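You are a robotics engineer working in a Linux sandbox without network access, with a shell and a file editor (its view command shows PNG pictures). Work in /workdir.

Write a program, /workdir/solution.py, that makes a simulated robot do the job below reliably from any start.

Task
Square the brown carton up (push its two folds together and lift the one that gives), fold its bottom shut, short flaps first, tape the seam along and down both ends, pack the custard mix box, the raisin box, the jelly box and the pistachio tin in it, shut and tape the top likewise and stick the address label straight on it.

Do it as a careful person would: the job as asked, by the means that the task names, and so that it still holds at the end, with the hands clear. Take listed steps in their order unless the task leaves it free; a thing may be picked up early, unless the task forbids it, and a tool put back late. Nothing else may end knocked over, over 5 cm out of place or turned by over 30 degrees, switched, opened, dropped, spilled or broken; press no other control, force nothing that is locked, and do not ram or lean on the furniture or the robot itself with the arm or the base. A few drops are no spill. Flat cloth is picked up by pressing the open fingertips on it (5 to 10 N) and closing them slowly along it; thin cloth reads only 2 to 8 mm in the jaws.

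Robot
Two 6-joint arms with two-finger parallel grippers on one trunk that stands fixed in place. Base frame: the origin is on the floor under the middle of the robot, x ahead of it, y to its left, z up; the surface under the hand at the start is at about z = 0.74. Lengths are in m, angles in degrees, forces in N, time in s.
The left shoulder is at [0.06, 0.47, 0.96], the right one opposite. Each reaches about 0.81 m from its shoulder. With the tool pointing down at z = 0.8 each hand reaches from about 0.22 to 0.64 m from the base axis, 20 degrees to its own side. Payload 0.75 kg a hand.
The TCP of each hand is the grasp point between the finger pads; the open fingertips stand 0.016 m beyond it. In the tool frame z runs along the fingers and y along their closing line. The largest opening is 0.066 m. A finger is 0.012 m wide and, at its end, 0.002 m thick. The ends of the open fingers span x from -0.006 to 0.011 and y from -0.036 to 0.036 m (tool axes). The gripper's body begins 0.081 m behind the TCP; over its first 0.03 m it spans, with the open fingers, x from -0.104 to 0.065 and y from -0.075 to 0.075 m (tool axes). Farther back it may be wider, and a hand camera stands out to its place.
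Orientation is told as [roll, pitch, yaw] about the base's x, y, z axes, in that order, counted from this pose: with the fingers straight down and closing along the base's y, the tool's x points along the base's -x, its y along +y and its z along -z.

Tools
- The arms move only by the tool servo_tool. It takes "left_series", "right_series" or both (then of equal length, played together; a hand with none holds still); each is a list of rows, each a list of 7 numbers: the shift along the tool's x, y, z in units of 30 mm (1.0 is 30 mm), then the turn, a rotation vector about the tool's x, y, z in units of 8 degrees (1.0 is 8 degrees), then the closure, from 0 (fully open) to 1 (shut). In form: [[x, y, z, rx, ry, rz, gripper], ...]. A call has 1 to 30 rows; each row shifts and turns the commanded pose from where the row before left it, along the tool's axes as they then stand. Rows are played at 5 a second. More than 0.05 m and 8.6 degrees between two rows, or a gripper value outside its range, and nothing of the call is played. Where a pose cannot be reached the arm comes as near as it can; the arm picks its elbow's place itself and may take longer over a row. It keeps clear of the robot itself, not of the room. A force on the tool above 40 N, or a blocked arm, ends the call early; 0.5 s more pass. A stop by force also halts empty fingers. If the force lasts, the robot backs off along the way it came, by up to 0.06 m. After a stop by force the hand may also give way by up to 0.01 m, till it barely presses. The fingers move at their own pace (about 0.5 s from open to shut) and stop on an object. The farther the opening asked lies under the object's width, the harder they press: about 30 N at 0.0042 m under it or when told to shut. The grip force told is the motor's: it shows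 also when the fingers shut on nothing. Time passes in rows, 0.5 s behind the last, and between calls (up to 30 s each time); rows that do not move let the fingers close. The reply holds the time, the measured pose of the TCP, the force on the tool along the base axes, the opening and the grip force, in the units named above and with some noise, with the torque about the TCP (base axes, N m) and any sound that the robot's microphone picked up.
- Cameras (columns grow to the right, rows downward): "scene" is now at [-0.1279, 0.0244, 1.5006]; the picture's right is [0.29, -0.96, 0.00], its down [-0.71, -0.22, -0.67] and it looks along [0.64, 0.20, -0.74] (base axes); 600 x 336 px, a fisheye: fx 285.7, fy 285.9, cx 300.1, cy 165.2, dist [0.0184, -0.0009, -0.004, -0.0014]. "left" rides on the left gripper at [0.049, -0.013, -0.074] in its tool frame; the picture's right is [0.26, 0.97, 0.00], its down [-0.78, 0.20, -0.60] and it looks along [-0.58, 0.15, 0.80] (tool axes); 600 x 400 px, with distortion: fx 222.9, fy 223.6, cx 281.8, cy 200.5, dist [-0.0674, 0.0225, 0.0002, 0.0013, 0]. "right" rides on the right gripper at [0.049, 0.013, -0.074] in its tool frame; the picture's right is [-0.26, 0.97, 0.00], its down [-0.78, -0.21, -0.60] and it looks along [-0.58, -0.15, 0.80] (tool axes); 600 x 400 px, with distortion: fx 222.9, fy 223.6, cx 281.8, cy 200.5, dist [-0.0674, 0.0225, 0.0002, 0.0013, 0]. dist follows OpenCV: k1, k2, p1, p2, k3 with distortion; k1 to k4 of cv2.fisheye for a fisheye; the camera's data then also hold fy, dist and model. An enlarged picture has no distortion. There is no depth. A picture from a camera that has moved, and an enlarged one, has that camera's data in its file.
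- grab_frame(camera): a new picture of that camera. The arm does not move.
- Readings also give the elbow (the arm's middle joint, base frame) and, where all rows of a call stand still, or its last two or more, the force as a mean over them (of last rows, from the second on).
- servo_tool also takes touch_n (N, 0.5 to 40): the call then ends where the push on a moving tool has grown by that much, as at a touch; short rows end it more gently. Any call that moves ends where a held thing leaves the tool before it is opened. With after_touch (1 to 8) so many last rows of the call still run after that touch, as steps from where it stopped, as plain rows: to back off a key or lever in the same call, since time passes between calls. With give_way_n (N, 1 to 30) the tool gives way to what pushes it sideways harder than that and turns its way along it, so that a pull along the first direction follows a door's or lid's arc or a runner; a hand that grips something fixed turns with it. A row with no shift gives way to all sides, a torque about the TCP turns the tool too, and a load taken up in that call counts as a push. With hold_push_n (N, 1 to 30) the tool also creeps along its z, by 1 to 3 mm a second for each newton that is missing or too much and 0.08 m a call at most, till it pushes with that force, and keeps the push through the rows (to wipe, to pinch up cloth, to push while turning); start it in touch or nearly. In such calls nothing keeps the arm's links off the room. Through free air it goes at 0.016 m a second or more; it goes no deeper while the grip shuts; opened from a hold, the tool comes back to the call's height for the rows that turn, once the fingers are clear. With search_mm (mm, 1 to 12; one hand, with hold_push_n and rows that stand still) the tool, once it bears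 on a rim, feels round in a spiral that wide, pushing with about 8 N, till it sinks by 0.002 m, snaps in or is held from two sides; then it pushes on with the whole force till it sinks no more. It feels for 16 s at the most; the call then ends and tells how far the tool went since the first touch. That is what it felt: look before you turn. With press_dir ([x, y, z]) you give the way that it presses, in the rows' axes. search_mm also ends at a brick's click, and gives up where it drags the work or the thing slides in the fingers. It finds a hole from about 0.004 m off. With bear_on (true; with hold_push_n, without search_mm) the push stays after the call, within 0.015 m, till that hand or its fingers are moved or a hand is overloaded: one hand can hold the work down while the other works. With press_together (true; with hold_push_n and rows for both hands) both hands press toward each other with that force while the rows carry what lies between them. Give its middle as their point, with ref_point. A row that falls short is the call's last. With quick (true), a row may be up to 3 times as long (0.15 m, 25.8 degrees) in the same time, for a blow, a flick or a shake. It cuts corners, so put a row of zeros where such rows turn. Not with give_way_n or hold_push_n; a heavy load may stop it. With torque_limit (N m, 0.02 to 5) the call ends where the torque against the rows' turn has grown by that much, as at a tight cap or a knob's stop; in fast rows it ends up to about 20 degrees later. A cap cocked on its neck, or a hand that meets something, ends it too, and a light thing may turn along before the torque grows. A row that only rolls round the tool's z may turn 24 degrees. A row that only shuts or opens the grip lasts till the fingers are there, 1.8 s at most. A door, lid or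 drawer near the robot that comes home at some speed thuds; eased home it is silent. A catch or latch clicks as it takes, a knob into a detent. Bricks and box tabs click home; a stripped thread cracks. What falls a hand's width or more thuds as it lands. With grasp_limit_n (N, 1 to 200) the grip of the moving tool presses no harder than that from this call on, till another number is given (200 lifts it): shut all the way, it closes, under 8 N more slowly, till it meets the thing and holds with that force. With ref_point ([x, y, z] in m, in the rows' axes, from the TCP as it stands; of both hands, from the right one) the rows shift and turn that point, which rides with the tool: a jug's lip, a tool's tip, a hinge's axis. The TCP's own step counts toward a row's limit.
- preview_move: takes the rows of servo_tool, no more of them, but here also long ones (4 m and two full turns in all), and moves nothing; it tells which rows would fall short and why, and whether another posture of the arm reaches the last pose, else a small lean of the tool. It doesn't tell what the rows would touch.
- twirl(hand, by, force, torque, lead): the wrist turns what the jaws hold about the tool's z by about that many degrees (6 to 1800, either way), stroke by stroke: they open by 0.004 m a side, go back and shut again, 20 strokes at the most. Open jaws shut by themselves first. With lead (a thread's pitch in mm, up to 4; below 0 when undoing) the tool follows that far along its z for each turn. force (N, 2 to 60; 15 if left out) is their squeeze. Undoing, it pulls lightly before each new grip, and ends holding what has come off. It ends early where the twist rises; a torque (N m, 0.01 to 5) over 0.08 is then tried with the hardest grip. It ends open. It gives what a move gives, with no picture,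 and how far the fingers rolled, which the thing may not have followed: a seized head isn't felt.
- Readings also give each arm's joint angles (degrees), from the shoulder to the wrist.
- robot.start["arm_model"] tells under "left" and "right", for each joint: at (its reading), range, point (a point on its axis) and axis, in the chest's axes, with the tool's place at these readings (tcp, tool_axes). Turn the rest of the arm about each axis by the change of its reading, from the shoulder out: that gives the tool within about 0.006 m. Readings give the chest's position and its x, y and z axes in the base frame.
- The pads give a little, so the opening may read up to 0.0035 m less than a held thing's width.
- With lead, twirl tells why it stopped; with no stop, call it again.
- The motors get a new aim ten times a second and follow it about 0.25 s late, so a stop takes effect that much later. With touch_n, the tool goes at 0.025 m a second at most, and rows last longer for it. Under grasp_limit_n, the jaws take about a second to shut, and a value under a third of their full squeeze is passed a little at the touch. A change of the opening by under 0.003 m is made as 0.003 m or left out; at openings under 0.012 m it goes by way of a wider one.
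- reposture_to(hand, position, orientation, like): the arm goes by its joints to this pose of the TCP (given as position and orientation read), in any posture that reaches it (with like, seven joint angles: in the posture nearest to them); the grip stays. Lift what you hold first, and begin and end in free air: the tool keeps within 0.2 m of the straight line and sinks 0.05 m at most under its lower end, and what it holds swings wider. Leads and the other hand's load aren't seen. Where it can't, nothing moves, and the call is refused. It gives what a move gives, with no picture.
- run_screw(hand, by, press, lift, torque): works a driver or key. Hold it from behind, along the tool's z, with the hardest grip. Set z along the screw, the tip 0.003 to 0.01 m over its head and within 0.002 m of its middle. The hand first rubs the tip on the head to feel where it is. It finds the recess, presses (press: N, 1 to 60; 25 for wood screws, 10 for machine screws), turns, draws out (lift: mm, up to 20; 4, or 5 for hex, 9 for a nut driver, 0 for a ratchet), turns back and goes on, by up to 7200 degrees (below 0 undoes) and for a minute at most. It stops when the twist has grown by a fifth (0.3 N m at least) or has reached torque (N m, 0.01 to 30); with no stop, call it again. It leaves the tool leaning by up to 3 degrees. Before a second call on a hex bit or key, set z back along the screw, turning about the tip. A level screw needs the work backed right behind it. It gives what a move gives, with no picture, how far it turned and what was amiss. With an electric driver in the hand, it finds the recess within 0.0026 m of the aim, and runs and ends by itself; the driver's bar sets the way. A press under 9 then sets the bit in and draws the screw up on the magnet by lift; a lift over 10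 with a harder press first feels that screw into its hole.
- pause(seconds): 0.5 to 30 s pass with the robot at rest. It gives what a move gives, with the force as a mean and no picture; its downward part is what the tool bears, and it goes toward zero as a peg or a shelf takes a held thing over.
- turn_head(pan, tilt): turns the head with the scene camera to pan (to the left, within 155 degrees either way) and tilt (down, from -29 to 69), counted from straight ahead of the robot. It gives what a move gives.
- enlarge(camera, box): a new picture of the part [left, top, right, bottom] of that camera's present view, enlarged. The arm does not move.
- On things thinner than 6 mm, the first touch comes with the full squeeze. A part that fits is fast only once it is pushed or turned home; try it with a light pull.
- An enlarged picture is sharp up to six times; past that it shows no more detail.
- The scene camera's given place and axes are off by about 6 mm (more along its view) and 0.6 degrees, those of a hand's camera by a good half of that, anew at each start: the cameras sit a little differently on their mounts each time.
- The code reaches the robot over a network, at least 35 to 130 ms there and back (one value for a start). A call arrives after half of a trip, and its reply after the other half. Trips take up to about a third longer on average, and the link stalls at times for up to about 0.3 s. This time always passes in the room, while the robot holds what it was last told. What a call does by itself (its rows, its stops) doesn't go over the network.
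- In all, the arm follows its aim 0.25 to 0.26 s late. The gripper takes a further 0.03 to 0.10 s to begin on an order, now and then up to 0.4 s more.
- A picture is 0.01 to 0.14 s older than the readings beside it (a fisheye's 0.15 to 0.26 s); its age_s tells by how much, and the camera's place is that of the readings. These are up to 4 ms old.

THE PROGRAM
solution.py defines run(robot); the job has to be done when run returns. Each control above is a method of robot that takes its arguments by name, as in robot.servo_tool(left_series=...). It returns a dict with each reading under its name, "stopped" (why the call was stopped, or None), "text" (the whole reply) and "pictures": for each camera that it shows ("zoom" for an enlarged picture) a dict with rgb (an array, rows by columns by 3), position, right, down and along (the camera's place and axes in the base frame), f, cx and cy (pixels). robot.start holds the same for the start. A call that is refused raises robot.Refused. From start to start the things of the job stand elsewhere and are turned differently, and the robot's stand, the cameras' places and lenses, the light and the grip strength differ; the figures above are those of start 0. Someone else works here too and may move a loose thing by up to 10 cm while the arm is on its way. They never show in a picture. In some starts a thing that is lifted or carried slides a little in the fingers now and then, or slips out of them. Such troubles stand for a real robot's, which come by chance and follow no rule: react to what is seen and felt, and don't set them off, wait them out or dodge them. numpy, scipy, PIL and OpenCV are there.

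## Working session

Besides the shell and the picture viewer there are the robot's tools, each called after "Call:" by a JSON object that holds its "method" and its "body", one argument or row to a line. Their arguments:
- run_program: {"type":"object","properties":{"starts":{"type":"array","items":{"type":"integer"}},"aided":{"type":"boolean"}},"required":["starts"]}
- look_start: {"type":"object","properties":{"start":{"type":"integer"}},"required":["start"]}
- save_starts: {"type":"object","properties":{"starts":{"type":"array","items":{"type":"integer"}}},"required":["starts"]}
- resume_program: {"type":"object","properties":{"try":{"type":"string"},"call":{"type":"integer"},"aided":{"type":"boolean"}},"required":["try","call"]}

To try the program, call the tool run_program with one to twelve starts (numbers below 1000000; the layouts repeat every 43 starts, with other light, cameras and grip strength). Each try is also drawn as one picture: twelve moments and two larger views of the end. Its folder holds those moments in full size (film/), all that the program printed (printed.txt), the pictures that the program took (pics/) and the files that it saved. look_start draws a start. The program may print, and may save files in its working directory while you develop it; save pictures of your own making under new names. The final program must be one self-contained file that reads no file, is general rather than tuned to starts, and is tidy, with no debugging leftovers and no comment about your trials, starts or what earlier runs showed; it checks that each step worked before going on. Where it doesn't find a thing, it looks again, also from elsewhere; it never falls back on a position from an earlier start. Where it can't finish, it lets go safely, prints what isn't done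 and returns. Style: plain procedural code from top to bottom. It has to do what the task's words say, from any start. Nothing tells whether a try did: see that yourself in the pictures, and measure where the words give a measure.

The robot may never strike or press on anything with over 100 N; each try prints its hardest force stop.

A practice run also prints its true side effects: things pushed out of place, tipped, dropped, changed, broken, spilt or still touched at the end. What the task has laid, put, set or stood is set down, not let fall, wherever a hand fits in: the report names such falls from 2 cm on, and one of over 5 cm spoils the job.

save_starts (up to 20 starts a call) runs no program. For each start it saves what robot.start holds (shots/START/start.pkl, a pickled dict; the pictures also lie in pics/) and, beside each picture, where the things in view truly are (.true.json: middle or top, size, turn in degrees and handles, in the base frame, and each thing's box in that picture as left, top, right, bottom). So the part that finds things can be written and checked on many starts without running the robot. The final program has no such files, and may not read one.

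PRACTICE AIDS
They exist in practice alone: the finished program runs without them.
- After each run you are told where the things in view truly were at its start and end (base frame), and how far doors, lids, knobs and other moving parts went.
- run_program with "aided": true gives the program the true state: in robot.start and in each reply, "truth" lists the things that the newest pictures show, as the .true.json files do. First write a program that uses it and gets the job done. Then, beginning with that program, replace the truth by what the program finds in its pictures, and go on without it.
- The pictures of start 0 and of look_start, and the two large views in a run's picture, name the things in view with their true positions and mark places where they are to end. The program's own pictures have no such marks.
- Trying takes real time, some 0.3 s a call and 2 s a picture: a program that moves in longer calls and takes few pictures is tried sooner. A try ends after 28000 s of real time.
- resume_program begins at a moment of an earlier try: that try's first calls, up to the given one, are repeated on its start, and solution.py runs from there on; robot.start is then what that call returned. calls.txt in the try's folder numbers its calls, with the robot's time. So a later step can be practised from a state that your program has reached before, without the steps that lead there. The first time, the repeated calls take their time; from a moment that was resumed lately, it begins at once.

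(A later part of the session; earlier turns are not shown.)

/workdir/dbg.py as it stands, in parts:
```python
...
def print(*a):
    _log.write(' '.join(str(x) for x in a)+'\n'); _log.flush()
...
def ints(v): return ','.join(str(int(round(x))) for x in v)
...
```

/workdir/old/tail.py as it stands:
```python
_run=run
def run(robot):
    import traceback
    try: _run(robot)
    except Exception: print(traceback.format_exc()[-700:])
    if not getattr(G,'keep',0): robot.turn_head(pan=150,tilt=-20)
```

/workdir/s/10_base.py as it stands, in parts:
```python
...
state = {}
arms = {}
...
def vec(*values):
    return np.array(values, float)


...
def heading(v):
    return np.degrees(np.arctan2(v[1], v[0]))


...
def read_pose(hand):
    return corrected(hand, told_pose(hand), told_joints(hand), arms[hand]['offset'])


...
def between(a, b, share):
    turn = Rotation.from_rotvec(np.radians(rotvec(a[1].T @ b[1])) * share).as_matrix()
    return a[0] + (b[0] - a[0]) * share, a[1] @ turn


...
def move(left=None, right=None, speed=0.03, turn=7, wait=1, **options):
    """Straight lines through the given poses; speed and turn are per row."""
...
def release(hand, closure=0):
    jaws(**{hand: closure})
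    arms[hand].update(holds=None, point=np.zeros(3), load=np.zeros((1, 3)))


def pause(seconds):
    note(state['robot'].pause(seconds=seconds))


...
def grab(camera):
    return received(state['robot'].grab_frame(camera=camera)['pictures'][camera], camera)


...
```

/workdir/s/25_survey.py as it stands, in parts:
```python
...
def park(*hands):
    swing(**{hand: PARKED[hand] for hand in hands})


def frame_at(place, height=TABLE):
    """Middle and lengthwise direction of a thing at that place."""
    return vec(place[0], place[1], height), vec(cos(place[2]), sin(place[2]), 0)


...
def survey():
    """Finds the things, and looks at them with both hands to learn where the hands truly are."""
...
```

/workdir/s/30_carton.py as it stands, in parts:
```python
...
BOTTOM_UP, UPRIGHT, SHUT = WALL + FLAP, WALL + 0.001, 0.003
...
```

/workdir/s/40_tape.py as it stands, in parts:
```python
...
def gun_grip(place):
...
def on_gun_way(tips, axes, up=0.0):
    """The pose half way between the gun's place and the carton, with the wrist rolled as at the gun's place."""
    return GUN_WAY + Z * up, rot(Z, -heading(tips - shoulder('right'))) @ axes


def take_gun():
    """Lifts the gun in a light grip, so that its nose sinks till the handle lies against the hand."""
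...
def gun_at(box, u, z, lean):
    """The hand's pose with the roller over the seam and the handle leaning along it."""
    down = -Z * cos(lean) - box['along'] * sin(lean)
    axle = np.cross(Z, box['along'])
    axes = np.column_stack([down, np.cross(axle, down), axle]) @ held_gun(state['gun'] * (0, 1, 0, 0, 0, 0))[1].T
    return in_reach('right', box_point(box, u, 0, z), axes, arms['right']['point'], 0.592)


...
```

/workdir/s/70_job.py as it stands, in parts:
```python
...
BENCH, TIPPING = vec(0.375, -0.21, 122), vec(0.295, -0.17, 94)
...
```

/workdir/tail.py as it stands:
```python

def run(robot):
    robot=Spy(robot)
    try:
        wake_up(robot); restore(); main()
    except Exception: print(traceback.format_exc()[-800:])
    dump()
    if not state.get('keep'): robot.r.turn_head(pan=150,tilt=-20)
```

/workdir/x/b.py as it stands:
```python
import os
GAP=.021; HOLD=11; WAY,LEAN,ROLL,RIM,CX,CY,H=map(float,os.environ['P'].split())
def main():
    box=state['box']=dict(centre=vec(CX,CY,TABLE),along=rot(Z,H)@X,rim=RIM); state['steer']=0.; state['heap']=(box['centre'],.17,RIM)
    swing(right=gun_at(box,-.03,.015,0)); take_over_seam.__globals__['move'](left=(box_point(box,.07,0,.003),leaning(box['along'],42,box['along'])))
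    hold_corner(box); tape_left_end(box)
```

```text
truly, at the end (base frame, m): brown carton middle [0.442, -0.183, 0.795], turned -61.0 degrees; raisin box middle [0.354, -0.183, 0.805], turned 119.0 degrees; address label middle [0.348, -0.237, 0.85], turned -151.0 degrees; red tape gun middle [0.464, -0.584, 0.769], turned 21.0 degrees; brown carton right top flap middle [0.408, -0.282, 0.844], turned to 89.8 degrees (shut 90.0, open 0.0); brown carton right wall middle [0.427, -0.315, 0.795], turned to 89.4 degrees (shut 90.0, open 0.0); goods board middle [0.368, 0.189, 0.745], turned -15.0 degrees; brown carton back top flap middle [0.342, -0.241, 0.848], turned to 90.2 degrees (shut 90.0, open 0.0); brown carton back wall middle [0.308, -0.26, 0.795], turned to 90.6 degrees (shut 90.0, open 0.0)
truly, parts that move: brown carton left bottom flap turns from 90 (shut) to 0 (open) degrees: 0 at the start, 0 to 105.7 on the way, 89.7 at the end; brown carton front bottom flap turns from 90 (shut) to 0 (open) degrees: 0 at the start, -3 to 90.3 on the way, 90 at the end; brown carton left wall turns from 90 (shut) to 0 (open) degrees: 2 at the start, 2 to 134.9 on the way, 89.4 at the end; brown carton left top flap turns from 90 (shut) to 0 (open) degrees: 0 at the start, -4.6 to 105.8 on the way, 89.8 at the end; brown carton back bottom flap turns from 90 (shut) to 0 (open) degrees: 0 at the start, -11.4 to 90.3 on the way, 90 at the end; brown carton front top flap turns from 90 (shut) to 0 (open) degrees: 0 at the start, -36.6 to 90.3 on the way, 90.1 at the end; brown carton back wall turns from 90 (shut) to 0 (open) degrees: 178 at the start, 45.1 to 178 on the way, 90.6 at the end; brown carton back top flap turns from 90 (shut) to 0 (open) degrees: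 0 at the start, -50.7 to 90.3 on the way, 90.2 at the end
Trouble while trying to shut and tape the bottom: a move was stopped in row 20 (right hand): the held thing left the tool; the commanded pose is now the measured one
Done: the carton is packed, taped and labelled.

start 68: the program ran to its end; ended at 1273 s after 782 calls; force stops 0; side effects: none; picture: runs/113_start68/film.png
truly, at the start (base frame, m): brown carton middle [0.443, -0.088, 0.742], turned -98.0 degrees; custard mix box middle [0.314, 0.176, 0.771], turned -110.0 degrees; brown carton inside top [0.396, -0.081, 0.818], turned -98.0 degrees; raisin box middle [0.413, 0.128, 0.765], turned -110.0 degrees; jelly box middle [0.46, 0.238, 0.764], turned -26.0 degrees; pistachio tin middle [0.362, 0.291, 0.771], turned -113.0 degrees; address label middle [0.614, 0.137, 0.815], turned -77.0 degrees; goods board middle [0.39, 0.203, 0.745], turned -113.0 degrees; brown carton left bottom flap middle [0.361, -0.046, 0.748], turned to 0.0 degrees (shut 90.0, open 0.0); brown carton front bottom flap middle [0.352, -0.075, 0.742], turned to 0.0 degrees (shut 90.0, open 0.0); brown carton back bottom flap middle [0.33, -0.223, 0.751], turned to 0.0 degrees (shut 90.0, open 0.0); label feeder middle [0.64, 0.143, 0.777], turned -77.0 degrees; brown carton left wall middle [0.447, -0.058, 0.748], turned to 2.0 degrees (shut 90.0, open 0.0); brown carton back wall middle [0.421, -0.236, 0.751], turned to 178.0 degrees (shut 90.0, open 0.0); brown carton left top flap middle [0.534, -0.071, 0.748], turned to 0.0 degrees (shut 90.0, open 0.0); brown carton front top flap middle [0.533, -0.102, 0.742], turned to 0.0 degrees (shut 90.0, open 0.0)
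truly, at the end (base frame, m): brown carton middle [0.428, -0.165, 0.795], turned -57.0 degrees; raisin box middle [0.34, -0.17, 0.805], turned 123.0 degrees; address label middle [0.337, -0.224, 0.85], turned -147.0 degrees; red tape gun middle [0.476, -0.445, 0.769], turned 13.0 degrees; goods board middle [0.39, 0.207, 0.745], turned -112.0 degrees; brown carton right top flap middle [0.401, -0.265, 0.844], turned to 89.8 degrees (shut 90.0, open 0.0); brown carton right wall middle [0.421, -0.297, 0.795], turned to 90.0 degrees (shut 90.0, open 0.0); brown carton back top flap middle [0.331, -0.228, 0.848], turned to 90.1 degrees (shut 90.0, open 0.0); brown carton back wall middle [0.299, -0.249, 0.795], turned to 90.0 degrees (shut 90.0, open 0.0)
truly, parts that move: brown carton left bottom flap turns from 90 (shut) to 0 (open) degrees: 0 at the start, 0 to 105.9 on the way, 89.7 at the end; brown carton front bottom flap turns from 90 (shut) to 0 (open) degrees: 0 at the start, -3.2 to 90.3 on the way, 90 at the end; brown carton back bottom flap turns from 90 (shut) to 0 (open) degrees: 0 at the start, -11.8 to 90.3 on the way, 90 at the end; brown carton left wall turns from 90 (shut) to 0 (open) degrees: 2 at the start, 2 to 135 on the way, 90 at the end; brown carton back wall turns from 90 (shut) to 0 (open) degrees: 178 at the start, 45 to 178 on the way, 90 at the end; brown carton left top flap turns from 90 (shut) to 0 (open) degrees: 0 at the start, -5.9 to 105.4 on the way, 89.8 at the end; brown carton front top flap turns from 90 (shut) to 0 (open) degrees: 0 at the start, -43.9 to 90.3 on the way, 90.1 at the end; brown carton back top flap turns from 90 (shut) to 0 (open) degrees: 0 at the start, -48.4 to 90.3 on the way, 90.1 at the end
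Done: the carton is packed, taped and labelled.

start 69: the program ran to its end; ended at 742 s after 454 calls; force stops 0; side effects: none; picture: runs/113_start69/film.png
truly, at the start (base frame, m): brown carton middle [0.416, -0.022, 0.742], turned -102.0 degrees; custard mix box middle [0.32, 0.187, 0.771], turned -90.0 degrees; brown carton inside top [0.37, -0.012, 0.818], turned -102.0 degrees; raisin box middle [0.429, 0.175, 0.765], turned -90.0 degrees; jelly box middle [0.437, 0.295, 0.764], turned -6.0 degrees; pistachio tin middle [0.328, 0.312, 0.771], turned -93.0 degrees; address label middle [0.638, 0.142, 0.815], turned -85.0 degrees; goods board middle [0.383, 0.238, 0.745], turned -93.0 degrees; brown carton front bottom flap middle [0.326, -0.002, 0.742], turned to 0.0 degrees (shut 90.0, open 0.0); brown carton back bottom flap middle [0.294, -0.149, 0.751], turned to 0.0 degrees (shut 90.0, open 0.0); brown carton left bottom flap middle [0.337, 0.026, 0.748], turned to 0.0 degrees (shut 90.0, open 0.0); brown carton back wall middle [0.383, -0.168, 0.751], turned to 178.0 degrees (shut 90.0, open 0.0); brown carton left wall middle [0.422, 0.007, 0.748], turned to 2.0 degrees (shut 90.0, open 0.0); brown carton left top flap middle [0.507, -0.011, 0.748], turned to 0.0 degrees (shut 90.0, open 0.0); brown carton front top flap middle [0.505, -0.042, 0.742], turned to 0.0 degrees (shut 90.0, open 0.0); brown carton back top flap middle [0.472, -0.188, 0.751], turned to 0.0 degrees (shut 90.0, open 0.0)
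truly, at the end (base frame, m): brown carton middle [0.3, -0.231, 0.869], turned -64.0 degrees; custard mix box middle [0.32, 0.187, 0.771], turned -90.0 degrees; brown carton inside top [0.369, -0.197, 0.916], turned -64.0 degrees; raisin box middle [0.429, 0.175, 0.765], turned -90.0 degrees; jelly box middle [0.437, 0.295, 0.764], turned -6.0 degrees; pistachio tin middle [0.328, 0.312, 0.771], turned -93.0 degrees; address label middle [0.638, 0.142, 0.815], turned -85.0 degrees; goods board middle [0.383, 0.238, 0.745], turned -93.0 degrees; brown carton right wall middle [0.416, -0.293, 0.869], turned to 89.8 degrees (shut 90.0, open 0.0); brown carton right bottom flap middle [0.399, -0.259, 0.918], turned to 90.0 degrees (shut 90.0, open 0.0); red tape gun middle [0.66, -0.494, 0.789], turned 161.0 degrees; brown carton right top flap middle [0.416, -0.293, 0.782], turned to -0.3 degrees (shut 90.0, open 0.0); brown carton front bottom flap middle [0.334, -0.214, 0.922], turned to 90.3 degrees (shut 90.0, open 0.0)
truly, parts that move: brown carton front bottom flap turns from 90 (shut) to 0 (open) degrees: 0 at the start, -3.1 to 90.3 on the way, 90.3 at the end; brown carton back bottom flap turns from 90 (shut) to 0 (open) degrees: 0 at the start, -11.1 to 90.3 on the way, 90.3 at the end; brown carton left bottom flap turns from 90 (shut) to 0 (open) degrees: 0 at the start, 0 to 105.4 on the way, 90 at the end; brown carton back wall turns from 90 (shut) to 0 (open) degrees: 178 at the start, 45 to 178 on the way, 90.2 at the end; brown carton left wall turns from 90 (shut) to 0 (open) degrees: 2 at the start, 2 to 135 on the way, 89.8 at the end; brown carton left top flap turns from 90 (shut) to 0 (open) degrees: 0 at the start, 0 to 0.1 on the way,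 0 at the end; brown carton front top flap turns from 90 (shut) to 0 (open) degrees: 0 at the start, -2.1 to 0.9 on the way, -0.3 at the end; brown carton back top flap turns from 90 (shut) to 0 (open) degrees: 0 at the start, 0 to 4.4 on the way, 1.6 at the end
Trouble while trying to shut and tape the bottom: a move was stopped in row 10 (right hand): the held thing left the tool; the commanded pose is now the measured one
Trouble while trying to shut and tape the bottom: the tape gun is not to be seen
Trouble while trying to shut and tape the bottom: the tape gun is not to be seen
Trouble while trying to shut and tape the bottom: the tape gun is not to be seen
Trouble while trying to shut and tape the bottom: the tape gun is not to be seen
Trouble while trying to shut and tape the bottom: the tape gun is not to be seen
Not done: shut and tape the bottom; turn the carton over; stand the carton open; pack the custard mix box; pack the pistachio tin; pack the jelly box; pack the raisin box; shut and tape the top; take the label; stick the label on; leave the board in its place

start 70: the program ran to its end; ended at 1410 s after 839 calls; force stops 1, the hardest at 40 N; side effects: none; picture: runs/113_start70/film.png
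truly, at the start (base frame, m): brown carton middle [0.495, -0.126, 0.742], turned -100.0 degrees; custard mix box middle [0.338, 0.095, 0.771], turned -87.0 degrees; brown carton inside top [0.449, -0.118, 0.818], turned -100.0 degrees; raisin box middle [0.448, 0.09, 0.765], turned -87.0 degrees; jelly box middle [0.448, 0.21, 0.764], turned -3.0 degrees; pistachio tin middle [0.338, 0.22, 0.771], turned -90.0 degrees; address label middle [0.654, 0.119, 0.815], turned -119.0 degrees; goods board middle [0.398, 0.15, 0.745], turned -90.0 degrees; brown carton front bottom flap middle [0.405, -0.111, 0.742], turned to 0.0 degrees (shut 90.0, open 0.0); brown carton left bottom flap middle [0.414, -0.082, 0.748], turned to 0.0 degrees (shut 90.0, open 0.0); brown carton back bottom flap middle [0.38, -0.259, 0.751], turned to 0.0 degrees (shut 90.0, open 0.0); brown carton left wall middle [0.5, -0.097, 0.748], turned to 2.0 degrees (shut 90.0, open 0.0); brown carton back wall middle [0.47, -0.274, 0.751], turned to 178.0 degrees (shut 90.0, open 0.0); brown carton left top flap middle [0.586, -0.111, 0.748], turned to 0.0 degrees (shut 90.0, open 0.0); brown carton front top flap middle [0.585, -0.142, 0.742], turned to 0.0 degrees (shut 90.0, open 0.0); brown carton back top flap middle [0.56, -0.289, 0.751], turned to 0.0 degrees (shut 90.0, open 0.0)
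truly, at the end (base frame, m): brown carton middle [0.452, -0.162, 0.795], turned -60.0 degrees; raisin box middle [0.361, -0.162, 0.805], turned -59.0 degrees; address label middle [0.362, -0.221, 0.85], turned -150.0 degrees; red tape gun middle [0.521, -0.561, 0.769], turned 18.0 degrees; brown carton right top flap middle [0.42, -0.26, 0.844], turned to 89.9 degrees (shut 90.0, open 0.0); brown carton right wall middle [0.439, -0.293, 0.795], turned to 90.3 degrees (shut 90.0, open 0.0); goods board middle [0.398, 0.15, 0.745], turned -90.0 degrees
truly, parts that move: brown carton front bottom flap turns from 90 (shut) to 0 (open) degrees: 0 at the start, -5 to 90.3 on the way, 90 at the end; brown carton left bottom flap turns from 90 (shut) to 0 (open) degrees: 0 at the start, 0 to 105.6 on the way, 89.7 at the end; brown carton back bottom flap turns from 90 (shut) to 0 (open) degrees: 0 at the start, -10.9 to 90.3 on the way, 90 at the end; brown carton left wall turns from 90 (shut) to 0 (open) degrees: 2 at the start, 2 to 133.6 on the way, 90.3 at the end; brown carton back wall turns from 90 (shut) to 0 (open) degrees: 178 at the start, 46.4 to 178 on the way, 89.7 at the end; brown carton left top flap turns from 90 (shut) to 0 (open) degrees: 0 at the start, -11.4 to 105.4 on the way, 89.9 at the end; brown carton front top flap turns from 90 (shut) to 0 (open) degrees: 0 at the start, -24.8 to 90.3 on the way, 90.2 at the end; brown carton back top flap turns from 90 (shut) to 0 (open) degrees: 0 at the start, -53.2 to 90.3 on the way, 90.2 at the end
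Trouble while trying to shut and tape the top: a move was stopped in row 7 (right hand): the force on the tool passed its limit at 40 N (the readings are from after the stop); the commanded pose is now the measured one
Done: the carton is packed, taped and labelled.

start 86: the program ran to its end; ended at 1307 s after 741 calls; force stops 0; side effects: none; picture: runs/113_start86/film.png
truly, at the start (base frame, m): brown carton middle [0.346, -0.129, 0.742], turned -94.0 degrees; custard mix box middle [0.314, 0.103, 0.771], turned -85.0 degrees; brown carton inside top [0.299, -0.126, 0.818], turned -94.0 degrees; raisin box middle [0.425, 0.102, 0.765], turned -85.0 degrees; jelly box middle [0.421, 0.222, 0.764], turned -1.0 degrees; pistachio tin middle [0.31, 0.228, 0.771], turned -88.0 degrees; address label middle [0.557, 0.116, 0.815], turned -94.0 degrees; brown carton left wall middle [0.348, -0.099, 0.748], turned to 2.0 degrees (shut 90.0, open 0.0); brown carton left top flap middle [0.435, -0.105, 0.748], turned to 0.0 degrees (shut 90.0, open 0.0); brown carton front top flap middle [0.437, -0.135, 0.742], turned to 0.0 degrees (shut 90.0, open 0.0); goods board middle [0.373, 0.16, 0.745], turned -88.0 degrees; brown carton back wall middle [0.336, -0.279, 0.751], turned to 178.0 degrees (shut 90.0, open 0.0); brown carton back top flap middle [0.427, -0.285, 0.751], turned to 0.0 degrees (shut 90.0, open 0.0); brown carton left bottom flap middle [0.26, -0.093, 0.748], turned to 0.0 degrees (shut 90.0, open 0.0); brown carton front bottom flap middle [0.255, -0.123, 0.742], turned to 0.0 degrees (shut 90.0, open 0.0); brown carton back bottom flap middle [0.244, -0.272, 0.751], turned to 0.0 degrees (shut 90.0, open 0.0)
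truly, at the end (base frame, m): brown carton middle [0.439, -0.179, 0.795], turned -63.0 degrees; raisin box middle [0.349, -0.177, 0.805], turned 117.0 degrees; address label middle [0.344, -0.227, 0.85], turned -152.0 degrees; red tape gun middle [0.494, -0.558, 0.769], turned -3.0 degrees; brown carton right wall middle [0.42, -0.309, 0.795], turned to 89.4 degrees (shut 90.0, open 0.0); brown carton right top flap middle [0.402, -0.276, 0.844], turned to 89.8 degrees (shut 90.0, open 0.0); goods board middle [0.373, 0.16, 0.745], turned -88.0 degrees; brown carton back top flap middle [0.337, -0.233, 0.848], turned to 90.1 degrees (shut 90.0, open 0.0)
truly, parts that move: brown carton left wall turns from 90 (shut) to 0 (open) degrees: 2 at the start, 2 to 135 on the way, 89.4 at the end; brown carton left top flap turns from 90 (shut) to 0 (open) degrees: 0 at the start, -6.4 to 99.7 on the way, 89.8 at the end; brown carton front top flap turns from 90 (shut) to 0 (open) degrees: 0 at the start, -50.5 to 90.3 on the way, 90.1 at the end; brown carton back wall turns from 90 (shut) to 0 (open) degrees: 178 at the start, 45 to 178 on the way, 90.6 at the end; brown carton back top flap turns from 90 (shut) to 0 (open) degrees: 0 at the start, -51.8 to 90.3 on the way, 90.1 at the end; brown carton left bottom flap turns from 90 (shut) to 0 (open) degrees: 0 at the start, 0 to 105.7 on the way, 89.7 at the end; brown carton front bottom flap turns from 90 (shut) to 0 (open) degrees: 0 at the start, -3.7 to 90.3 on the way, 90 at the end; brown carton back bottom flap turns from 90 (shut) to 0 (open) degrees: 0 at the start, -10.5 to 90.3 on the way, 90 at the end
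Done: the carton is packed, taped and labelled.

start 89: the program ran to its end; ended at 1216 s after 728 calls; force stops 0; side effects: none; picture: runs/113_start89/film.png
truly, at the start (base frame, m): brown carton middle [0.451, -0.134, 0.742], turned -98.0 degrees; custard mix box middle [0.338, 0.095, 0.771], turned -87.0 degrees; brown carton inside top [0.404, -0.127, 0.818], turned -98.0 degrees; raisin box middle [0.448, 0.09, 0.765], turned -87.0 degrees; jelly box middle [0.448, 0.21, 0.764], turned -3.0 degrees; pistachio tin middle [0.338, 0.22, 0.771], turned -90.0 degrees; address label middle [0.653, 0.081, 0.815], turned -124.0 degrees; brown carton front bottom flap middle [0.361, -0.121, 0.742], turned to 0.0 degrees (shut 90.0, open 0.0); brown carton left bottom flap middle [0.369, -0.092, 0.748], turned to 0.0 degrees (shut 90.0, open 0.0); brown carton left wall middle [0.455, -0.105, 0.748], turned to 2.0 degrees (shut 90.0, open 0.0); brown carton back bottom flap middle [0.339, -0.269, 0.751], turned to 0.0 degrees (shut 90.0, open 0.0); brown carton back wall middle [0.429, -0.283, 0.751], turned to 178.0 degrees (shut 90.0, open 0.0); goods board middle [0.398, 0.15, 0.745], turned -90.0 degrees; brown carton left top flap middle [0.542, -0.117, 0.748], turned to 0.0 degrees (shut 90.0, open 0.0); brown carton front top flap middle [0.541, -0.148, 0.742], turned to 0.0 degrees (shut 90.0, open 0.0); brown carton back top flap middle [0.519, -0.296, 0.751], turned to 0.0 degrees (shut 90.0, open 0.0)
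truly, at the end (base frame, m): brown carton middle [0.437, -0.181, 0.795], turned -62.0 degrees; raisin box middle [0.348, -0.178, 0.805], turned 119.0 degrees; address label middle [0.343, -0.235, 0.85], turned -151.0 degrees; red tape gun middle [0.458, -0.59, 0.769], turned 20.0 degrees; brown carton right top flap middle [0.403, -0.279, 0.844], turned to 89.9 degrees (shut 90.0, open 0.0); brown carton right wall middle [0.421, -0.312, 0.795], turned to 89.6 degrees (shut 90.0, open 0.0); brown carton back top flap middle [0.336, -0.237, 0.848], turned to 90.2 degrees (shut 90.0, open 0.0); brown carton back wall middle [0.303, -0.255, 0.795], turned to 90.4 degrees (shut 90.0, open 0.0)
truly, parts that move: brown carton front bottom flap turns from 90 (shut) to 0 (open) degrees: 0 at the start, -2.3 to 90.3 on the way, 90 at the end; brown carton left bottom flap turns from 90 (shut) to 0 (open) degrees: 0 at the start, 0 to 105.5 on the way, 89.7 at the end; brown carton left wall turns from 90 (shut) to 0 (open) degrees: 2 at the start, 2 to 135 on the way, 89.6 at the end; brown carton back bottom flap turns from 90 (shut) to 0 (open) degrees: 0 at the start, -11 to 90.3 on the way, 90 at the end; brown carton back wall turns from 90 (shut) to 0 (open) degrees: 178 at the start, 45 to 178 on the way, 90.4 at the end; brown carton left top flap turns from 90 (shut) to 0 (open) degrees: 0 at the start, -6.9 to 105.7 on the way, 89.9 at the end; brown carton front top flap turns from 90 (shut) to 0 (open) degrees: 0 at the start, -46.8 to 90.3 on the way, 90.2 at the end; brown carton back top flap turns from 90 (shut) to 0 (open) degrees: 0 at the start, -50 to 90.3 on the way, 90.2 at the end
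Done: the carton is packed, taped and labelled.

start 90: the program ran to its end; ended at 1374 s after 790 calls; force stops 0; side effects: none; picture: runs/113_start90/film.png
truly, at the start (base frame, m): brown carton middle [0.403, -0.134, 0.742], turned -84.0 degrees; custard mix box middle [0.323, 0.081, 0.771], turned -92.0 degrees; brown carton inside top [0.357, -0.139, 0.818], turned -84.0 degrees; raisin box middle [0.432, 0.067, 0.765], turned -92.0 degrees; jelly box middle [0.443, 0.186, 0.764], turned -8.0 degrees; pistachio tin middle [0.334, 0.206, 0.771], turned -95.0 degrees; address label middle [0.628, 0.1, 0.815], turned -86.0 degrees; brown carton left wall middle [0.4, -0.104, 0.748], turned to 2.0 degrees (shut 90.0, open 0.0); brown carton front bottom flap middle [0.313, -0.143, 0.742], turned to 0.0 degrees (shut 90.0, open 0.0); brown carton left bottom flap middle [0.313, -0.113, 0.748], turned to 0.0 degrees (shut 90.0, open 0.0); brown carton back wall middle [0.419, -0.283, 0.751], turned to 178.0 degrees (shut 90.0, open 0.0); brown carton back bottom flap middle [0.328, -0.292, 0.751], turned to 0.0 degrees (shut 90.0, open 0.0); brown carton left top flap middle [0.487, -0.095, 0.748], turned to 0.0 degrees (shut 90.0, open 0.0); brown carton front top flap middle [0.494, -0.124, 0.742], turned to 0.0 degrees (shut 90.0, open 0.0); brown carton back top flap middle [0.51, -0.273, 0.751], turned to 0.0 degrees (shut 90.0, open 0.0); goods board middle [0.388, 0.131, 0.745], turned -95.0 degrees
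truly, at the end (base frame, m): brown carton middle [0.446, -0.172, 0.795], turned -61.0 degrees; raisin box middle [0.36, -0.173, 0.805], turned 119.0 degrees; address label middle [0.354, -0.227, 0.85], turned -151.0 degrees; red tape gun middle [0.509, -0.519, 0.769], turned 33.0 degrees; brown carton right top flap middle [0.412, -0.27, 0.844], turned to 89.9 degrees (shut 90.0, open 0.0); brown carton right wall middle [0.43, -0.303, 0.795], turned to 89.8 degrees (shut 90.0, open 0.0); brown carton back top flap middle [0.345, -0.229, 0.848], turned to 90.2 degrees (shut 90.0, open 0.0)
truly, parts that move: brown carton left wall turns from 90 (shut) to 0 (open) degrees: 2 at the start, 2 to 134.9 on the way, 89.8 at the end; brown carton front bottom flap turns from 90 (shut) to 0 (open) degrees: 0 at the start, -3.1 to 90.3 on the way, 90 at the end; brown carton left bottom flap turns from 90 (shut) to 0 (open) degrees: 0 at the start, 0 to 105.6 on the way, 89.7 at the end; brown carton back wall turns from 90 (shut) to 0 (open) degrees: 178 at the start, 45.1 to 178 on the way, 90.2 at the end; brown carton back bottom flap turns from 90 (shut) to 0 (open) degrees: 0 at the start, -10.1 to 90.3 on the way, 90 at the end; brown carton left top flap turns from 90 (shut) to 0 (open) degrees: 0 at the start, -11.3 to 106 on the way, 89.9 at the end; brown carton front top flap turns from 90 (shut) to 0 (open) degrees: 0 at the start, -26.1 to 90.3 on the way, 90.2 at the end; brown carton back top flap turns from 90 (shut) to 0 (open) degrees: 0 at the start, -50.8 to 90.3 on the way, 90.2 at the end
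Trouble while trying to pack the jelly box: a move was stopped in row 4 (left hand): the held thing left the tool; the commanded pose is now the measured one
Done: the carton is packed, taped and labelled.

start 92: the program ran to its end; ended at 1308 s after 779 calls; force stops 0; side effects: none; picture: runs/113_start92/film.png
truly, at the start (base frame, m): brown carton middle [0.381, -0.045, 0.742], turned -79.0 degrees; custard mix box middle [0.405, 0.32, 0.771], turned 113.0 degrees; brown carton inside top [0.335, -0.054, 0.818], turned -79.0 degrees; raisin box middle [0.3, 0.287, 0.765], turned 113.0 degrees; jelly box middle [0.341, 0.174, 0.764], turned -163.0 degrees; pistachio tin middle [0.448, 0.203, 0.771], turned 110.0 degrees; address label middle [0.615, 0.106, 0.815], turned -97.0 degrees; brown carton left wall middle [0.375, -0.015, 0.748], turned to 2.0 degrees (shut 90.0, open 0.0); brown carton left bottom flap middle [0.29, -0.032, 0.748], turned to 0.0 degrees (shut 90.0, open 0.0); brown carton front bottom flap middle [0.292, -0.063, 0.742], turned to 0.0 degrees (shut 90.0, open 0.0); brown carton left top flap middle [0.461, 0.002, 0.748], turned to 0.0 degrees (shut 90.0, open 0.0); brown carton front top flap middle [0.471, -0.027, 0.742], turned to 0.0 degrees (shut 90.0, open 0.0); brown carton back wall middle [0.411, -0.192, 0.751], turned to 178.0 degrees (shut 90.0, open 0.0); goods board middle [0.367, 0.248, 0.745], turned 110.0 degrees; brown carton back bottom flap middle [0.321, -0.21, 0.751], turned to 0.0 degrees (shut 90.0, open 0.0); brown carton back top flap middle [0.5, -0.174, 0.751], turned to 0.0 degrees (shut 90.0, open 0.0)
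truly, at the end (base frame, m): brown carton middle [0.438, -0.17, 0.795], turned -57.0 degrees; raisin box middle [0.347, -0.171, 0.805], turned 123.0 degrees; address label middle [0.347, -0.227, 0.85], turned -147.0 degrees; red tape gun middle [0.478, -0.53, 0.769], turned 2.0 degrees; goods board middle [0.367, 0.248, 0.745], turned 110.0 degrees; brown carton right top flap middle [0.411, -0.268, 0.844], turned to 89.9 degrees (shut 90.0, open 0.0); brown carton right wall middle [0.431, -0.3, 0.795], turned to 90.9 degrees (shut 90.0, open 0.0); brown carton back top flap middle [0.34, -0.23, 0.848], turned to 90.2 degrees (shut 90.0, open 0.0); brown carton back wall middle [0.308, -0.251, 0.795], turned to 89.1 degrees (shut 90.0, open 0.0)
truly, parts that move: brown carton left wall turns from 90 (shut) to 0 (open) degrees: 2 at the start, 2 to 135 on the way, 90.9 at the end; brown carton left bottom flap turns from 90 (shut) to 0 (open) degrees: 0 at the start, 0 to 105.1 on the way, 89.7 at the end; brown carton front bottom flap turns from 90 (shut) to 0 (open) degrees: 0 at the start, -2.2 to 90.3 on the way, 90 at the end; brown carton left top flap turns from 90 (shut) to 0 (open) degrees: 0 at the start, 0 to 105.7 on the way, 89.9 at the end; brown carton front top flap turns from 90 (shut) to 0 (open) degrees: 0 at the start, -52.4 to 90.3 on the way, 90.2 at the end; brown carton back wall turns from 90 (shut) to 0 (open) degrees: 178 at the start, 45 to 178 on the way, 89.1 at the end; brown carton back bottom flap turns from 90 (shut) to 0 (open) degrees: 0 at the start, -11.5 to 90.3 on the way, 90 at the end; brown carton back top flap turns from 90 (shut) to 0 (open) degrees: 0 at the start, -49.2 to 90.3 on the way, 90.2 at the end
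Trouble while trying to pack the custard mix box: a move was stopped in row 7 (left hand): the held thing left the tool; the commanded pose is now the measured one
Trouble while trying to pack the jelly box: a move was stopped in row 4 (right hand): the held thing left the tool; the commanded pose is now the measured one
Done: the carton is packed, taped and labelled.

start 94: the program ran to its end; ended at 1244 s after 754 calls; force stops 0; side effects: none; picture: runs/113_start94/film.png
truly, at the start (base frame, m): brown carton middle [0.468, -0.031, 0.742], turned -76.0 degrees; custard mix box middle [0.509, 0.286, 0.771], turned 63.0 degrees; brown carton inside top [0.422, -0.042, 0.818], turned -76.0 degrees; raisin box middle [0.417, 0.346, 0.765], turned 63.0 degrees; jelly box middle [0.356, 0.242, 0.764], turned 147.0 degrees; pistachio tin middle [0.446, 0.178, 0.771], turned 60.0 degrees; address label middle [0.648, 0.207, 0.815], turned -75.0 degrees; brown carton left bottom flap middle [0.376, -0.022, 0.748], turned to 0.0 degrees (shut 90.0, open 0.0); brown carton front bottom flap middle [0.379, -0.052, 0.742], turned to 0.0 degrees (shut 90.0, open 0.0); brown carton left wall middle [0.461, -0.002, 0.748], turned to 2.0 degrees (shut 90.0, open 0.0); goods board middle [0.43, 0.269, 0.745], turned 60.0 degrees; brown carton back bottom flap middle [0.414, -0.198, 0.751], turned to 0.0 degrees (shut 90.0, open 0.0); brown carton back wall middle [0.503, -0.177, 0.751], turned to 178.0 degrees (shut 90.0, open 0.0); brown carton left top flap middle [0.546, 0.019, 0.748], turned to 0.0 degrees (shut 90.0, open 0.0); brown carton front top flap middle [0.557, -0.01, 0.742], turned to 0.0 degrees (shut 90.0, open 0.0); brown carton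 back top flap middle [0.592, -0.155, 0.751], turned to 0.0 degrees (shut 90.0, open 0.0)
truly, at the end (base frame, m): brown carton middle [0.442, -0.165, 0.795], turned -57.0 degrees; raisin box middle [0.357, -0.174, 0.805], turned -57.0 degrees; address label middle [0.351, -0.226, 0.85], turned -147.0 degrees; goods board middle [0.43, 0.269, 0.745], turned 60.0 degrees; red tape gun middle [0.571, -0.472, 0.769], turned 9.0 degrees; brown carton right top flap middle [0.416, -0.265, 0.844], turned to 89.9 degrees (shut 90.0, open 0.0); brown carton right wall middle [0.437, -0.296, 0.795], turned to 89.7 degrees (shut 90.0, open 0.0); brown carton back top flap middle [0.346, -0.229, 0.848], turned to 90.2 degrees (shut 90.0, open 0.0); brown carton back wall middle [0.314, -0.25, 0.795], turned to 90.3 degrees (shut 90.0, open 0.0)
truly, parts that move: brown carton left bottom flap turns from 90 (shut) to 0 (open) degrees: 0 at the start, 0 to 105.6 on the way, 89.7 at the end; brown carton front bottom flap turns from 90 (shut) to 0 (open) degrees: 0 at the start, -3.1 to 90.3 on the way, 90 at the end; brown carton left wall turns from 90 (shut) to 0 (open) degrees: 2 at the start, 2 to 135 on the way, 89.7 at the end; brown carton back bottom flap turns from 90 (shut) to 0 (open) degrees: 0 at the start, -10.1 to 90.3 on the way, 90 at the end; brown carton back wall turns from 90 (shut) to 0 (open) degrees: 178 at the start, 45 to 178 on the way, 90.3 at the end; brown carton left top flap turns from 90 (shut) to 0 (open) degrees: 0 at the start, -5.7 to 106 on the way, 89.9 at the end; brown carton front top flap turns from 90 (shut) to 0 (open) degrees: 0 at the start, -40.2 to 90.3 on the way, 90.2 at the end; brown carton back top flap turns from 90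 (shut) to 0 (open) degrees: 0 at the start, -49.7 to 90.3 on the way, 90.2 at the end
Done: the carton is packed, taped and labelled.
```

```bash
cd /workdir; ls runs/113_start69; head -3 runs/113_start69/calls.txt; for s in 67 69 70; do echo == $s; grep -n -i -B3 -A2 "left the tool\|passed its limit" runs/113_start$s/calls.txt | cut -c1-200; done
```

```text
calls.txt
film
film.png
pics
printed.txt
solution.py
1 5.0 s servo_tool
2 6.4 s turn_head
3 6.5 s grab_frame
== 67
== 69
== 70
```

View /workdir/runs/113_start69/film.png

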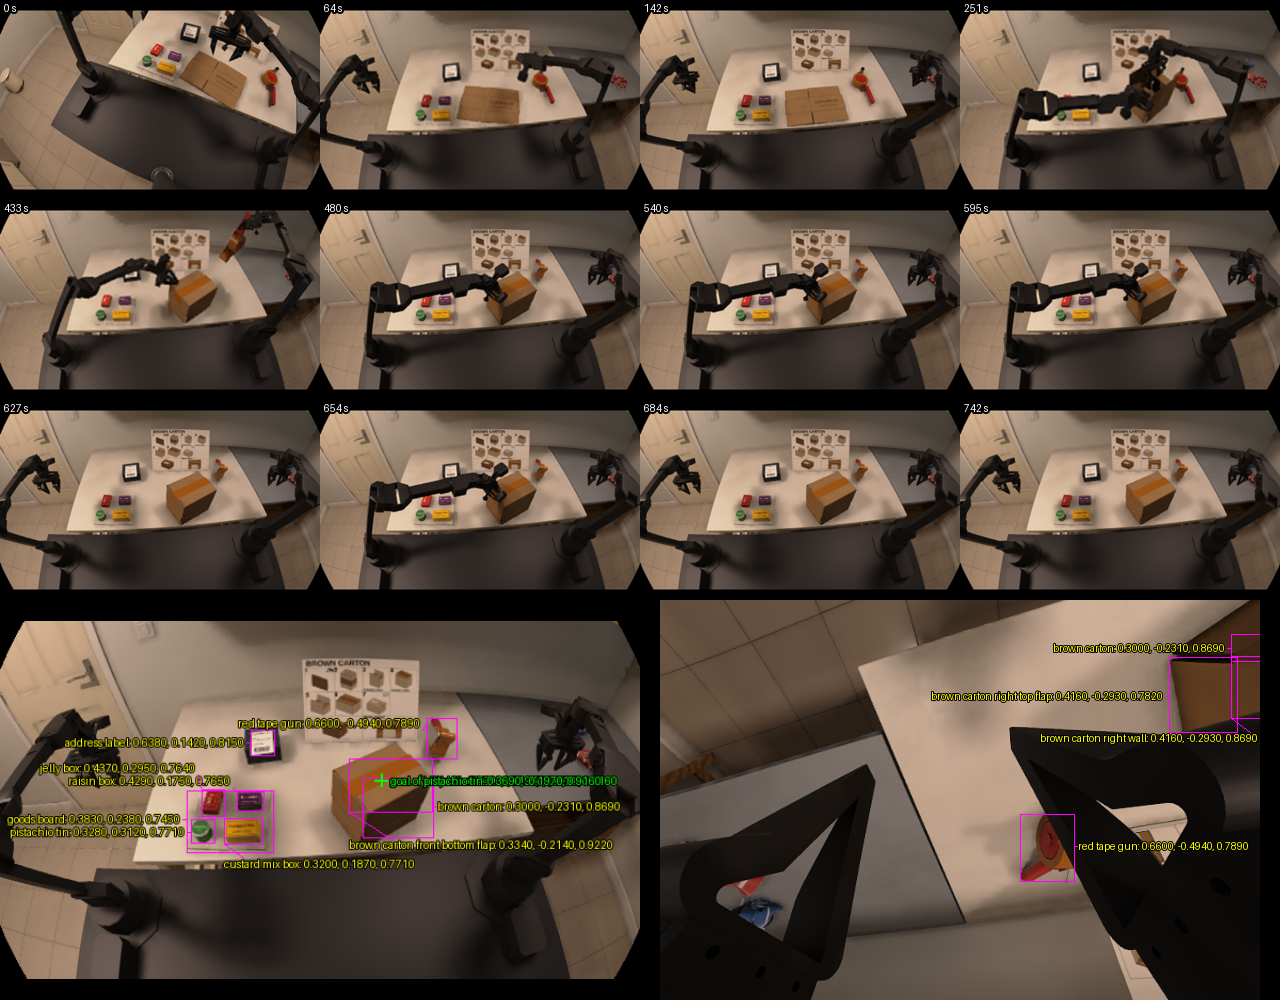

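```bash
cd /workdir && cat > x/drop.py <<'EOF'
def gun_truth():
    t=TR['red tape gun']; d=vec(*t['centre'])-vec(*t['handles'][0])
    return f"c={ints(vec(*t['centre'])*1000)} yaw={t['yaw']} tilt={t['tilt']} hd={heading(d):.0f} hz={t['handles'][0][2]}"
def drop_once(rng,box):
    take_gun()
    tips,axes=gun_grip(state['gun_home'])
    legs=[((tips+Z*0.2,axes),on_gun_way(tips,axes)),(on_gun_way(tips,axes),gun_at(box,-0.21,0.03,-20)),(gun_at(box,-0.21,0.03,-20),gun_at(box,-0.15,-0.04,-55)),
          (gun_at(box,-0.2,0.1,-10),on_gun_way(tips,axes,0.05)),(on_gun_way(tips,axes,0.05),(tips+Z*0.2,axes))]
    k=rng.integers(5); s=rng.uniform(0,0.8); a,b=legs[k]
    move(right=[a,between(a,b,s)],speed=0.02,wait=0)
    arms['right']['grip']=0.56
    try: move(right=between(a,b,s+0.2),speed=0.02,wait=3)
    except RuntimeError: pass
    at=ints(read_pose('right')[0]*1000)
    release('right'); pause(2); park('right'); TR.pop('red tape gun'); grab('scene')
    print(f'DROP [{CALL[0]}] leg {k} {s:.1f} rim {box["rim"]:.2f} tips {at} ->', gun_truth() if 'red tape gun' in TR else 'GONE')
def main():
    survey()
    rng=np.random.default_rng(int(state['places']['tape gun'][0]*1e6))
    for k in range(5):
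        box=dict(centre=frame_at(BENCH)[0],along=frame_at(BENCH)[1],rim=(BOTTOM_UP,UPRIGHT)[rng.integers(2)]); state['box']=box
        drop_once(rng,box)
        if 'red tape gun' not in TR or TR['red tape gun']['tilt']>5: return
EOF
./b.py k,drop
```

```text
(no output)
```

Call:
{"method": "run_program", "body": {
  "starts": [0,1,3,5,6,8,11,13,16,18,23,26],
  "aided": true
}}

```text
start 0: the program ran to its end; ended at 157 s after 73 calls; force stops 0; side effects: none; picture: runs/114_start0/film.png
truly, at the start (base frame, m): custard mix box middle [0.314, 0.103, 0.771], turned -85.0 degrees; brown carton inside top [0.299, -0.126, 0.818], turned -94.0 degrees; raisin box middle [0.425, 0.102, 0.765], turned -85.0 degrees; jelly box middle [0.421, 0.222, 0.764], turned -1.0 degrees; pistachio tin middle [0.31, 0.228, 0.771], turned -88.0 degrees; address label middle [0.557, 0.116, 0.815], turned -94.0 degrees; brown carton left wall middle [0.348, -0.099, 0.748], turned to 2.0 degrees (shut 90.0, open 0.0); brown carton left bottom flap middle [0.26, -0.093, 0.748], turned to 0.0 degrees (shut 90.0, open 0.0); brown carton front bottom flap middle [0.255, -0.123, 0.742], turned to 0.0 degrees (shut 90.0, open 0.0); brown carton left top flap middle [0.435, -0.105, 0.748], turned to 0.0 degrees (shut 90.0, open 0.0); goods board middle [0.373, 0.16, 0.745], turned -88.0 degrees; brown carton front top flap middle [0.437, -0.135, 0.742], turned to 0.0 degrees (shut 90.0, open 0.0); label feeder middle [0.583, 0.114, 0.777], turned -94.0 degrees; brown carton back wall middle [0.336, -0.279, 0.751], turned to 178.0 degrees (shut 90.0, open 0.0); brown carton back bottom flap middle [0.244, -0.272, 0.751], turned to 0.0 degrees (shut 90.0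, open 0.0); brown carton back top flap middle [0.427, -0.285, 0.751], turned to 0.0 degrees (shut 90.0, open 0.0)
truly, at the end (base frame, m): brown carton middle [0.346, -0.129, 0.742], turned -94.0 degrees; custard mix box middle [0.314, 0.103, 0.771], turned -85.0 degrees; raisin box middle [0.425, 0.102, 0.765], turned -85.0 degrees; jelly box middle [0.421, 0.222, 0.764], turned -1.0 degrees; pistachio tin middle [0.31, 0.228, 0.771], turned -88.0 degrees; address label middle [0.557, 0.116, 0.815], turned -94.0 degrees; red tape gun middle [0.378, -0.467, 0.789], turned 3.0 degrees; brown carton right wall middle [0.334, -0.309, 0.744], turned to 2.0 degrees (shut 90.0, open 0.0); goods board middle [0.373, 0.16, 0.745], turned -88.0 degrees; brown carton right bottom flap middle [0.246, -0.303, 0.744], turned to -0.0 degrees (shut 90.0, open 0.0); brown carton right top flap middle [0.421, -0.315, 0.744], turned to -0.0 degrees (shut 90.0, open 0.0)
truly, parts that move: brown carton left wall turns from 90 (shut) to 0 (open) degrees: 2 at the start, 2 to 2 on the way, 2 at the end; brown carton left bottom flap turns from 90 (shut) to 0 (open) degrees: 0 at the start, 0 to 0 on the way, 0 at the end; brown carton front bottom flap turns from 90 (shut) to 0 (open) degrees: 0 at the start, 0 to 0 on the way, 0 at the end; brown carton left top flap turns from 90 (shut) to 0 (open) degrees: 0 at the start, 0 to 0 on the way, 0 at the end; brown carton front top flap turns from 90 (shut) to 0 (open) degrees: 0 at the start, 0 to 0 on the way, 0 at the end; brown carton back wall turns from 90 (shut) to 0 (open) degrees: 178 at the start, 178 to 178 on the way, 178 at the end; brown carton back bottom flap turns from 90 (shut) to 0 (open) degrees: 0 at the start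, 0 to 0 on the way, 0 at the end; brown carton back top flap turns from 90 (shut) to 0 (open) degrees: 0 at the start, 0 to 0 on the way, 0 at the end

start 1: the program ran to its end; ended at 144 s after 66 calls; force stops 0; side effects: kit gun is still touched; picture: runs/114_start1/film.png
truly, at the start (base frame, m): brown carton middle [0.396, -0.12, 0.742], turned -88.0 degrees; custard mix box middle [0.338, 0.145, 0.771], turned -87.0 degrees; brown carton inside top [0.349, -0.121, 0.818], turned -88.0 degrees; raisin box middle [0.448, 0.14, 0.765], turned -87.0 degrees; jelly box middle [0.448, 0.26, 0.764], turned -3.0 degrees; pistachio tin middle [0.338, 0.27, 0.771], turned -90.0 degrees; address label middle [0.591, 0.16, 0.815], turned -122.0 degrees; goods board middle [0.398, 0.2, 0.745], turned -90.0 degrees; brown carton left bottom flap middle [0.308, -0.093, 0.748], turned to 0.0 degrees (shut 90.0, open 0.0); brown carton front bottom flap middle [0.305, -0.123, 0.742], turned to 0.0 degrees (shut 90.0, open 0.0); brown carton left wall middle [0.395, -0.089, 0.748], turned to 2.0 degrees (shut 90.0, open 0.0); brown carton back bottom flap middle [0.31, -0.273, 0.751], turned to 0.0 degrees (shut 90.0, open 0.0); brown carton left top flap middle [0.482, -0.086, 0.748], turned to 0.0 degrees (shut 90.0, open 0.0); label feeder middle [0.613, 0.146, 0.777], turned -122.0 degrees; brown carton front top flap middle [0.487, -0.116, 0.742], turned to 0.0 degrees (shut 90.0, open 0.0); brown carton back wall middle [0.402, -0.269, 0.751], turned to 178.0 degrees (shut 90.0, open 0.0)
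truly, at the end (base frame, m): brown carton middle [0.396, -0.12, 0.742], turned -88.0 degrees; custard mix box middle [0.338, 0.145, 0.771], turned -87.0 degrees; brown carton inside top [0.349, -0.121, 0.818], turned -88.0 degrees; raisin box middle [0.448, 0.14, 0.765], turned -87.0 degrees; jelly box middle [0.448, 0.26, 0.764], turned -3.0 degrees; pistachio tin middle [0.338, 0.27, 0.771], turned -90.0 degrees; address label middle [0.591, 0.16, 0.815], turned -122.0 degrees; red tape gun middle [0.499, -0.447, 1.031], turned 16.0 degrees; brown carton back top flap middle [0.493, -0.266, 0.751], turned to 0.0 degrees (shut 90.0, open 0.0); brown carton back wall middle [0.402, -0.269, 0.751], turned to 178.0 degrees (shut 90.0, open 0.0); brown carton back bottom flap middle [0.31, -0.273, 0.751], turned to 0.0 degrees (shut 90.0, open 0.0); goods board middle [0.398, 0.2, 0.745], turned -90.0 degrees
truly, parts that move: brown carton left bottom flap turns from 90 (shut) to 0 (open) degrees: 0 at the start, 0 to 0 on the way, 0 at the end; brown carton front bottom flap turns from 90 (shut) to 0 (open) degrees: 0 at the start, 0 to 0 on the way, 0 at the end; brown carton left wall turns from 90 (shut) to 0 (open) degrees: 2 at the start, 2 to 2 on the way, 2 at the end; brown carton back bottom flap turns from 90 (shut) to 0 (open) degrees: 0 at the start, 0 to 0 on the way, 0 at the end; brown carton left top flap turns from 90 (shut) to 0 (open) degrees: 0 at the start, 0 to 0 on the way, 0 at the end; brown carton front top flap turns from 90 (shut) to 0 (open) degrees: 0 at the start, 0 to 0 on the way, 0 at the end; brown carton back wall turns from 90 (shut) to 0 (open) degrees: 178 at the start, 178 to 178 on the way, 178 at the end; brown carton right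 bottom flap turns from 90 (shut) to 0 (open) degrees: -0 at the start, -0 to -0 on the way, -0 at the end

start 3: the program ran to its end; ended at 146 s after 71 calls; force stops 0; side effects: none; picture: runs/114_start3/film.png
truly, at the start (base frame, m): brown carton middle [0.451, -0.134, 0.742], turned -98.0 degrees; custard mix box middle [0.338, 0.095, 0.771], turned -87.0 degrees; brown carton inside top [0.404, -0.127, 0.818], turned -98.0 degrees; raisin box middle [0.448, 0.09, 0.765], turned -87.0 degrees; jelly box middle [0.448, 0.21, 0.764], turned -3.0 degrees; pistachio tin middle [0.338, 0.22, 0.771], turned -90.0 degrees; address label middle [0.653, 0.081, 0.815], turned -124.0 degrees; goods board middle [0.398, 0.15, 0.745], turned -90.0 degrees; brown carton left bottom flap middle [0.369, -0.092, 0.748], turned to 0.0 degrees (shut 90.0, open 0.0); brown carton front bottom flap middle [0.361, -0.121, 0.742], turned to 0.0 degrees (shut 90.0, open 0.0); brown carton left wall middle [0.455, -0.105, 0.748], turned to 2.0 degrees (shut 90.0, open 0.0); brown carton back bottom flap middle [0.339, -0.269, 0.751], turned to 0.0 degrees (shut 90.0, open 0.0); brown carton back wall middle [0.429, -0.283, 0.751], turned to 178.0 degrees (shut 90.0, open 0.0); brown carton left top flap middle [0.542, -0.117, 0.748], turned to 0.0 degrees (shut 90.0, open 0.0); brown carton front top flap middle [0.541, -0.148, 0.742], turned to 0.0 degrees (shut 90.0, open 0.0); brown carton back top flap middle [0.519, -0.296, 0.751], turned to 0.0 degrees (shut 90.0, open 0.0)
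truly, at the end (base frame, m): brown carton middle [0.426, -0.08, 0.742], turned -93.0 degrees; custard mix box middle [0.338, 0.095, 0.771], turned -87.0 degrees; raisin box middle [0.448, 0.09, 0.765], turned -87.0 degrees; jelly box middle [0.448, 0.21, 0.764], turned -3.0 degrees; pistachio tin middle [0.338, 0.22, 0.771], turned -90.0 degrees; address label middle [0.653, 0.081, 0.815], turned -124.0 degrees; red tape gun middle [0.396, -0.553, 0.789], turned 69.0 degrees; goods board middle [0.398, 0.15, 0.745], turned -90.0 degrees
truly, parts that move: brown carton left bottom flap turns from 90 (shut) to 0 (open) degrees: 0 at the start, 0 to 0 on the way, 0 at the end; brown carton front bottom flap turns from 90 (shut) to 0 (open) degrees: 0 at the start, 0 to 0 on the way, 0 at the end; brown carton left wall turns from 90 (shut) to 0 (open) degrees: 2 at the start, 2 to 2 on the way, 2 at the end; brown carton back bottom flap turns from 90 (shut) to 0 (open) degrees: 0 at the start, 0 to 0 on the way, 0 at the end; brown carton back wall turns from 90 (shut) to 0 (open) degrees: 178 at the start, 178 to 178 on the way, 178 at the end; brown carton left top flap turns from 90 (shut) to 0 (open) degrees: 0 at the start, 0 to 0 on the way, 0 at the end; brown carton front top flap turns from 90 (shut) to 0 (open) degrees: 0 at the start, 0 to 0 on the way, 0 at the end; brown carton back top flap turns from 90 (shut) to 0 (open) degrees: 0 at the start, -0.2 to 0 on the way, -0.2 at the end

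start 5: the program ran to its end; ended at 147 s after 73 calls; force stops 0; side effects: none; picture: runs/114_start5/film.png
truly, at the start (base frame, m): brown carton middle [0.412, -0.14, 0.742], turned -74.0 degrees; custard mix box middle [0.325, 0.15, 0.771], turned -103.0 degrees; brown carton inside top [0.366, -0.152, 0.818], turned -74.0 degrees; raisin box middle [0.429, 0.115, 0.765], turned -103.0 degrees; jelly box middle [0.462, 0.231, 0.764], turned -19.0 degrees; pistachio tin middle [0.359, 0.27, 0.771], turned -106.0 degrees; address label middle [0.594, 0.128, 0.815], turned -79.0 degrees; brown carton left bottom flap middle [0.319, -0.134, 0.748], turned to 0.0 degrees (shut 90.0, open 0.0); brown carton left wall middle [0.403, -0.111, 0.748], turned to 2.0 degrees (shut 90.0, open 0.0); brown carton front bottom flap middle [0.324, -0.164, 0.742], turned to 0.0 degrees (shut 90.0, open 0.0); brown carton back bottom flap middle [0.364, -0.309, 0.751], turned to 0.0 degrees (shut 90.0, open 0.0); brown carton back wall middle [0.452, -0.284, 0.751], turned to 178.0 degrees (shut 90.0, open 0.0); brown carton left top flap middle [0.488, -0.087, 0.748], turned to 0.0 degrees (shut 90.0, open 0.0); brown carton front top flap middle [0.5, -0.115, 0.742], turned to 0.0 degrees (shut 90.0, open 0.0); brown carton back top flap middle [0.54, -0.26, 0.751], turned to 0.0 degrees (shut 90.0, open 0.0); goods board middle [0.398, 0.187, 0.745], turned -106.0 degrees
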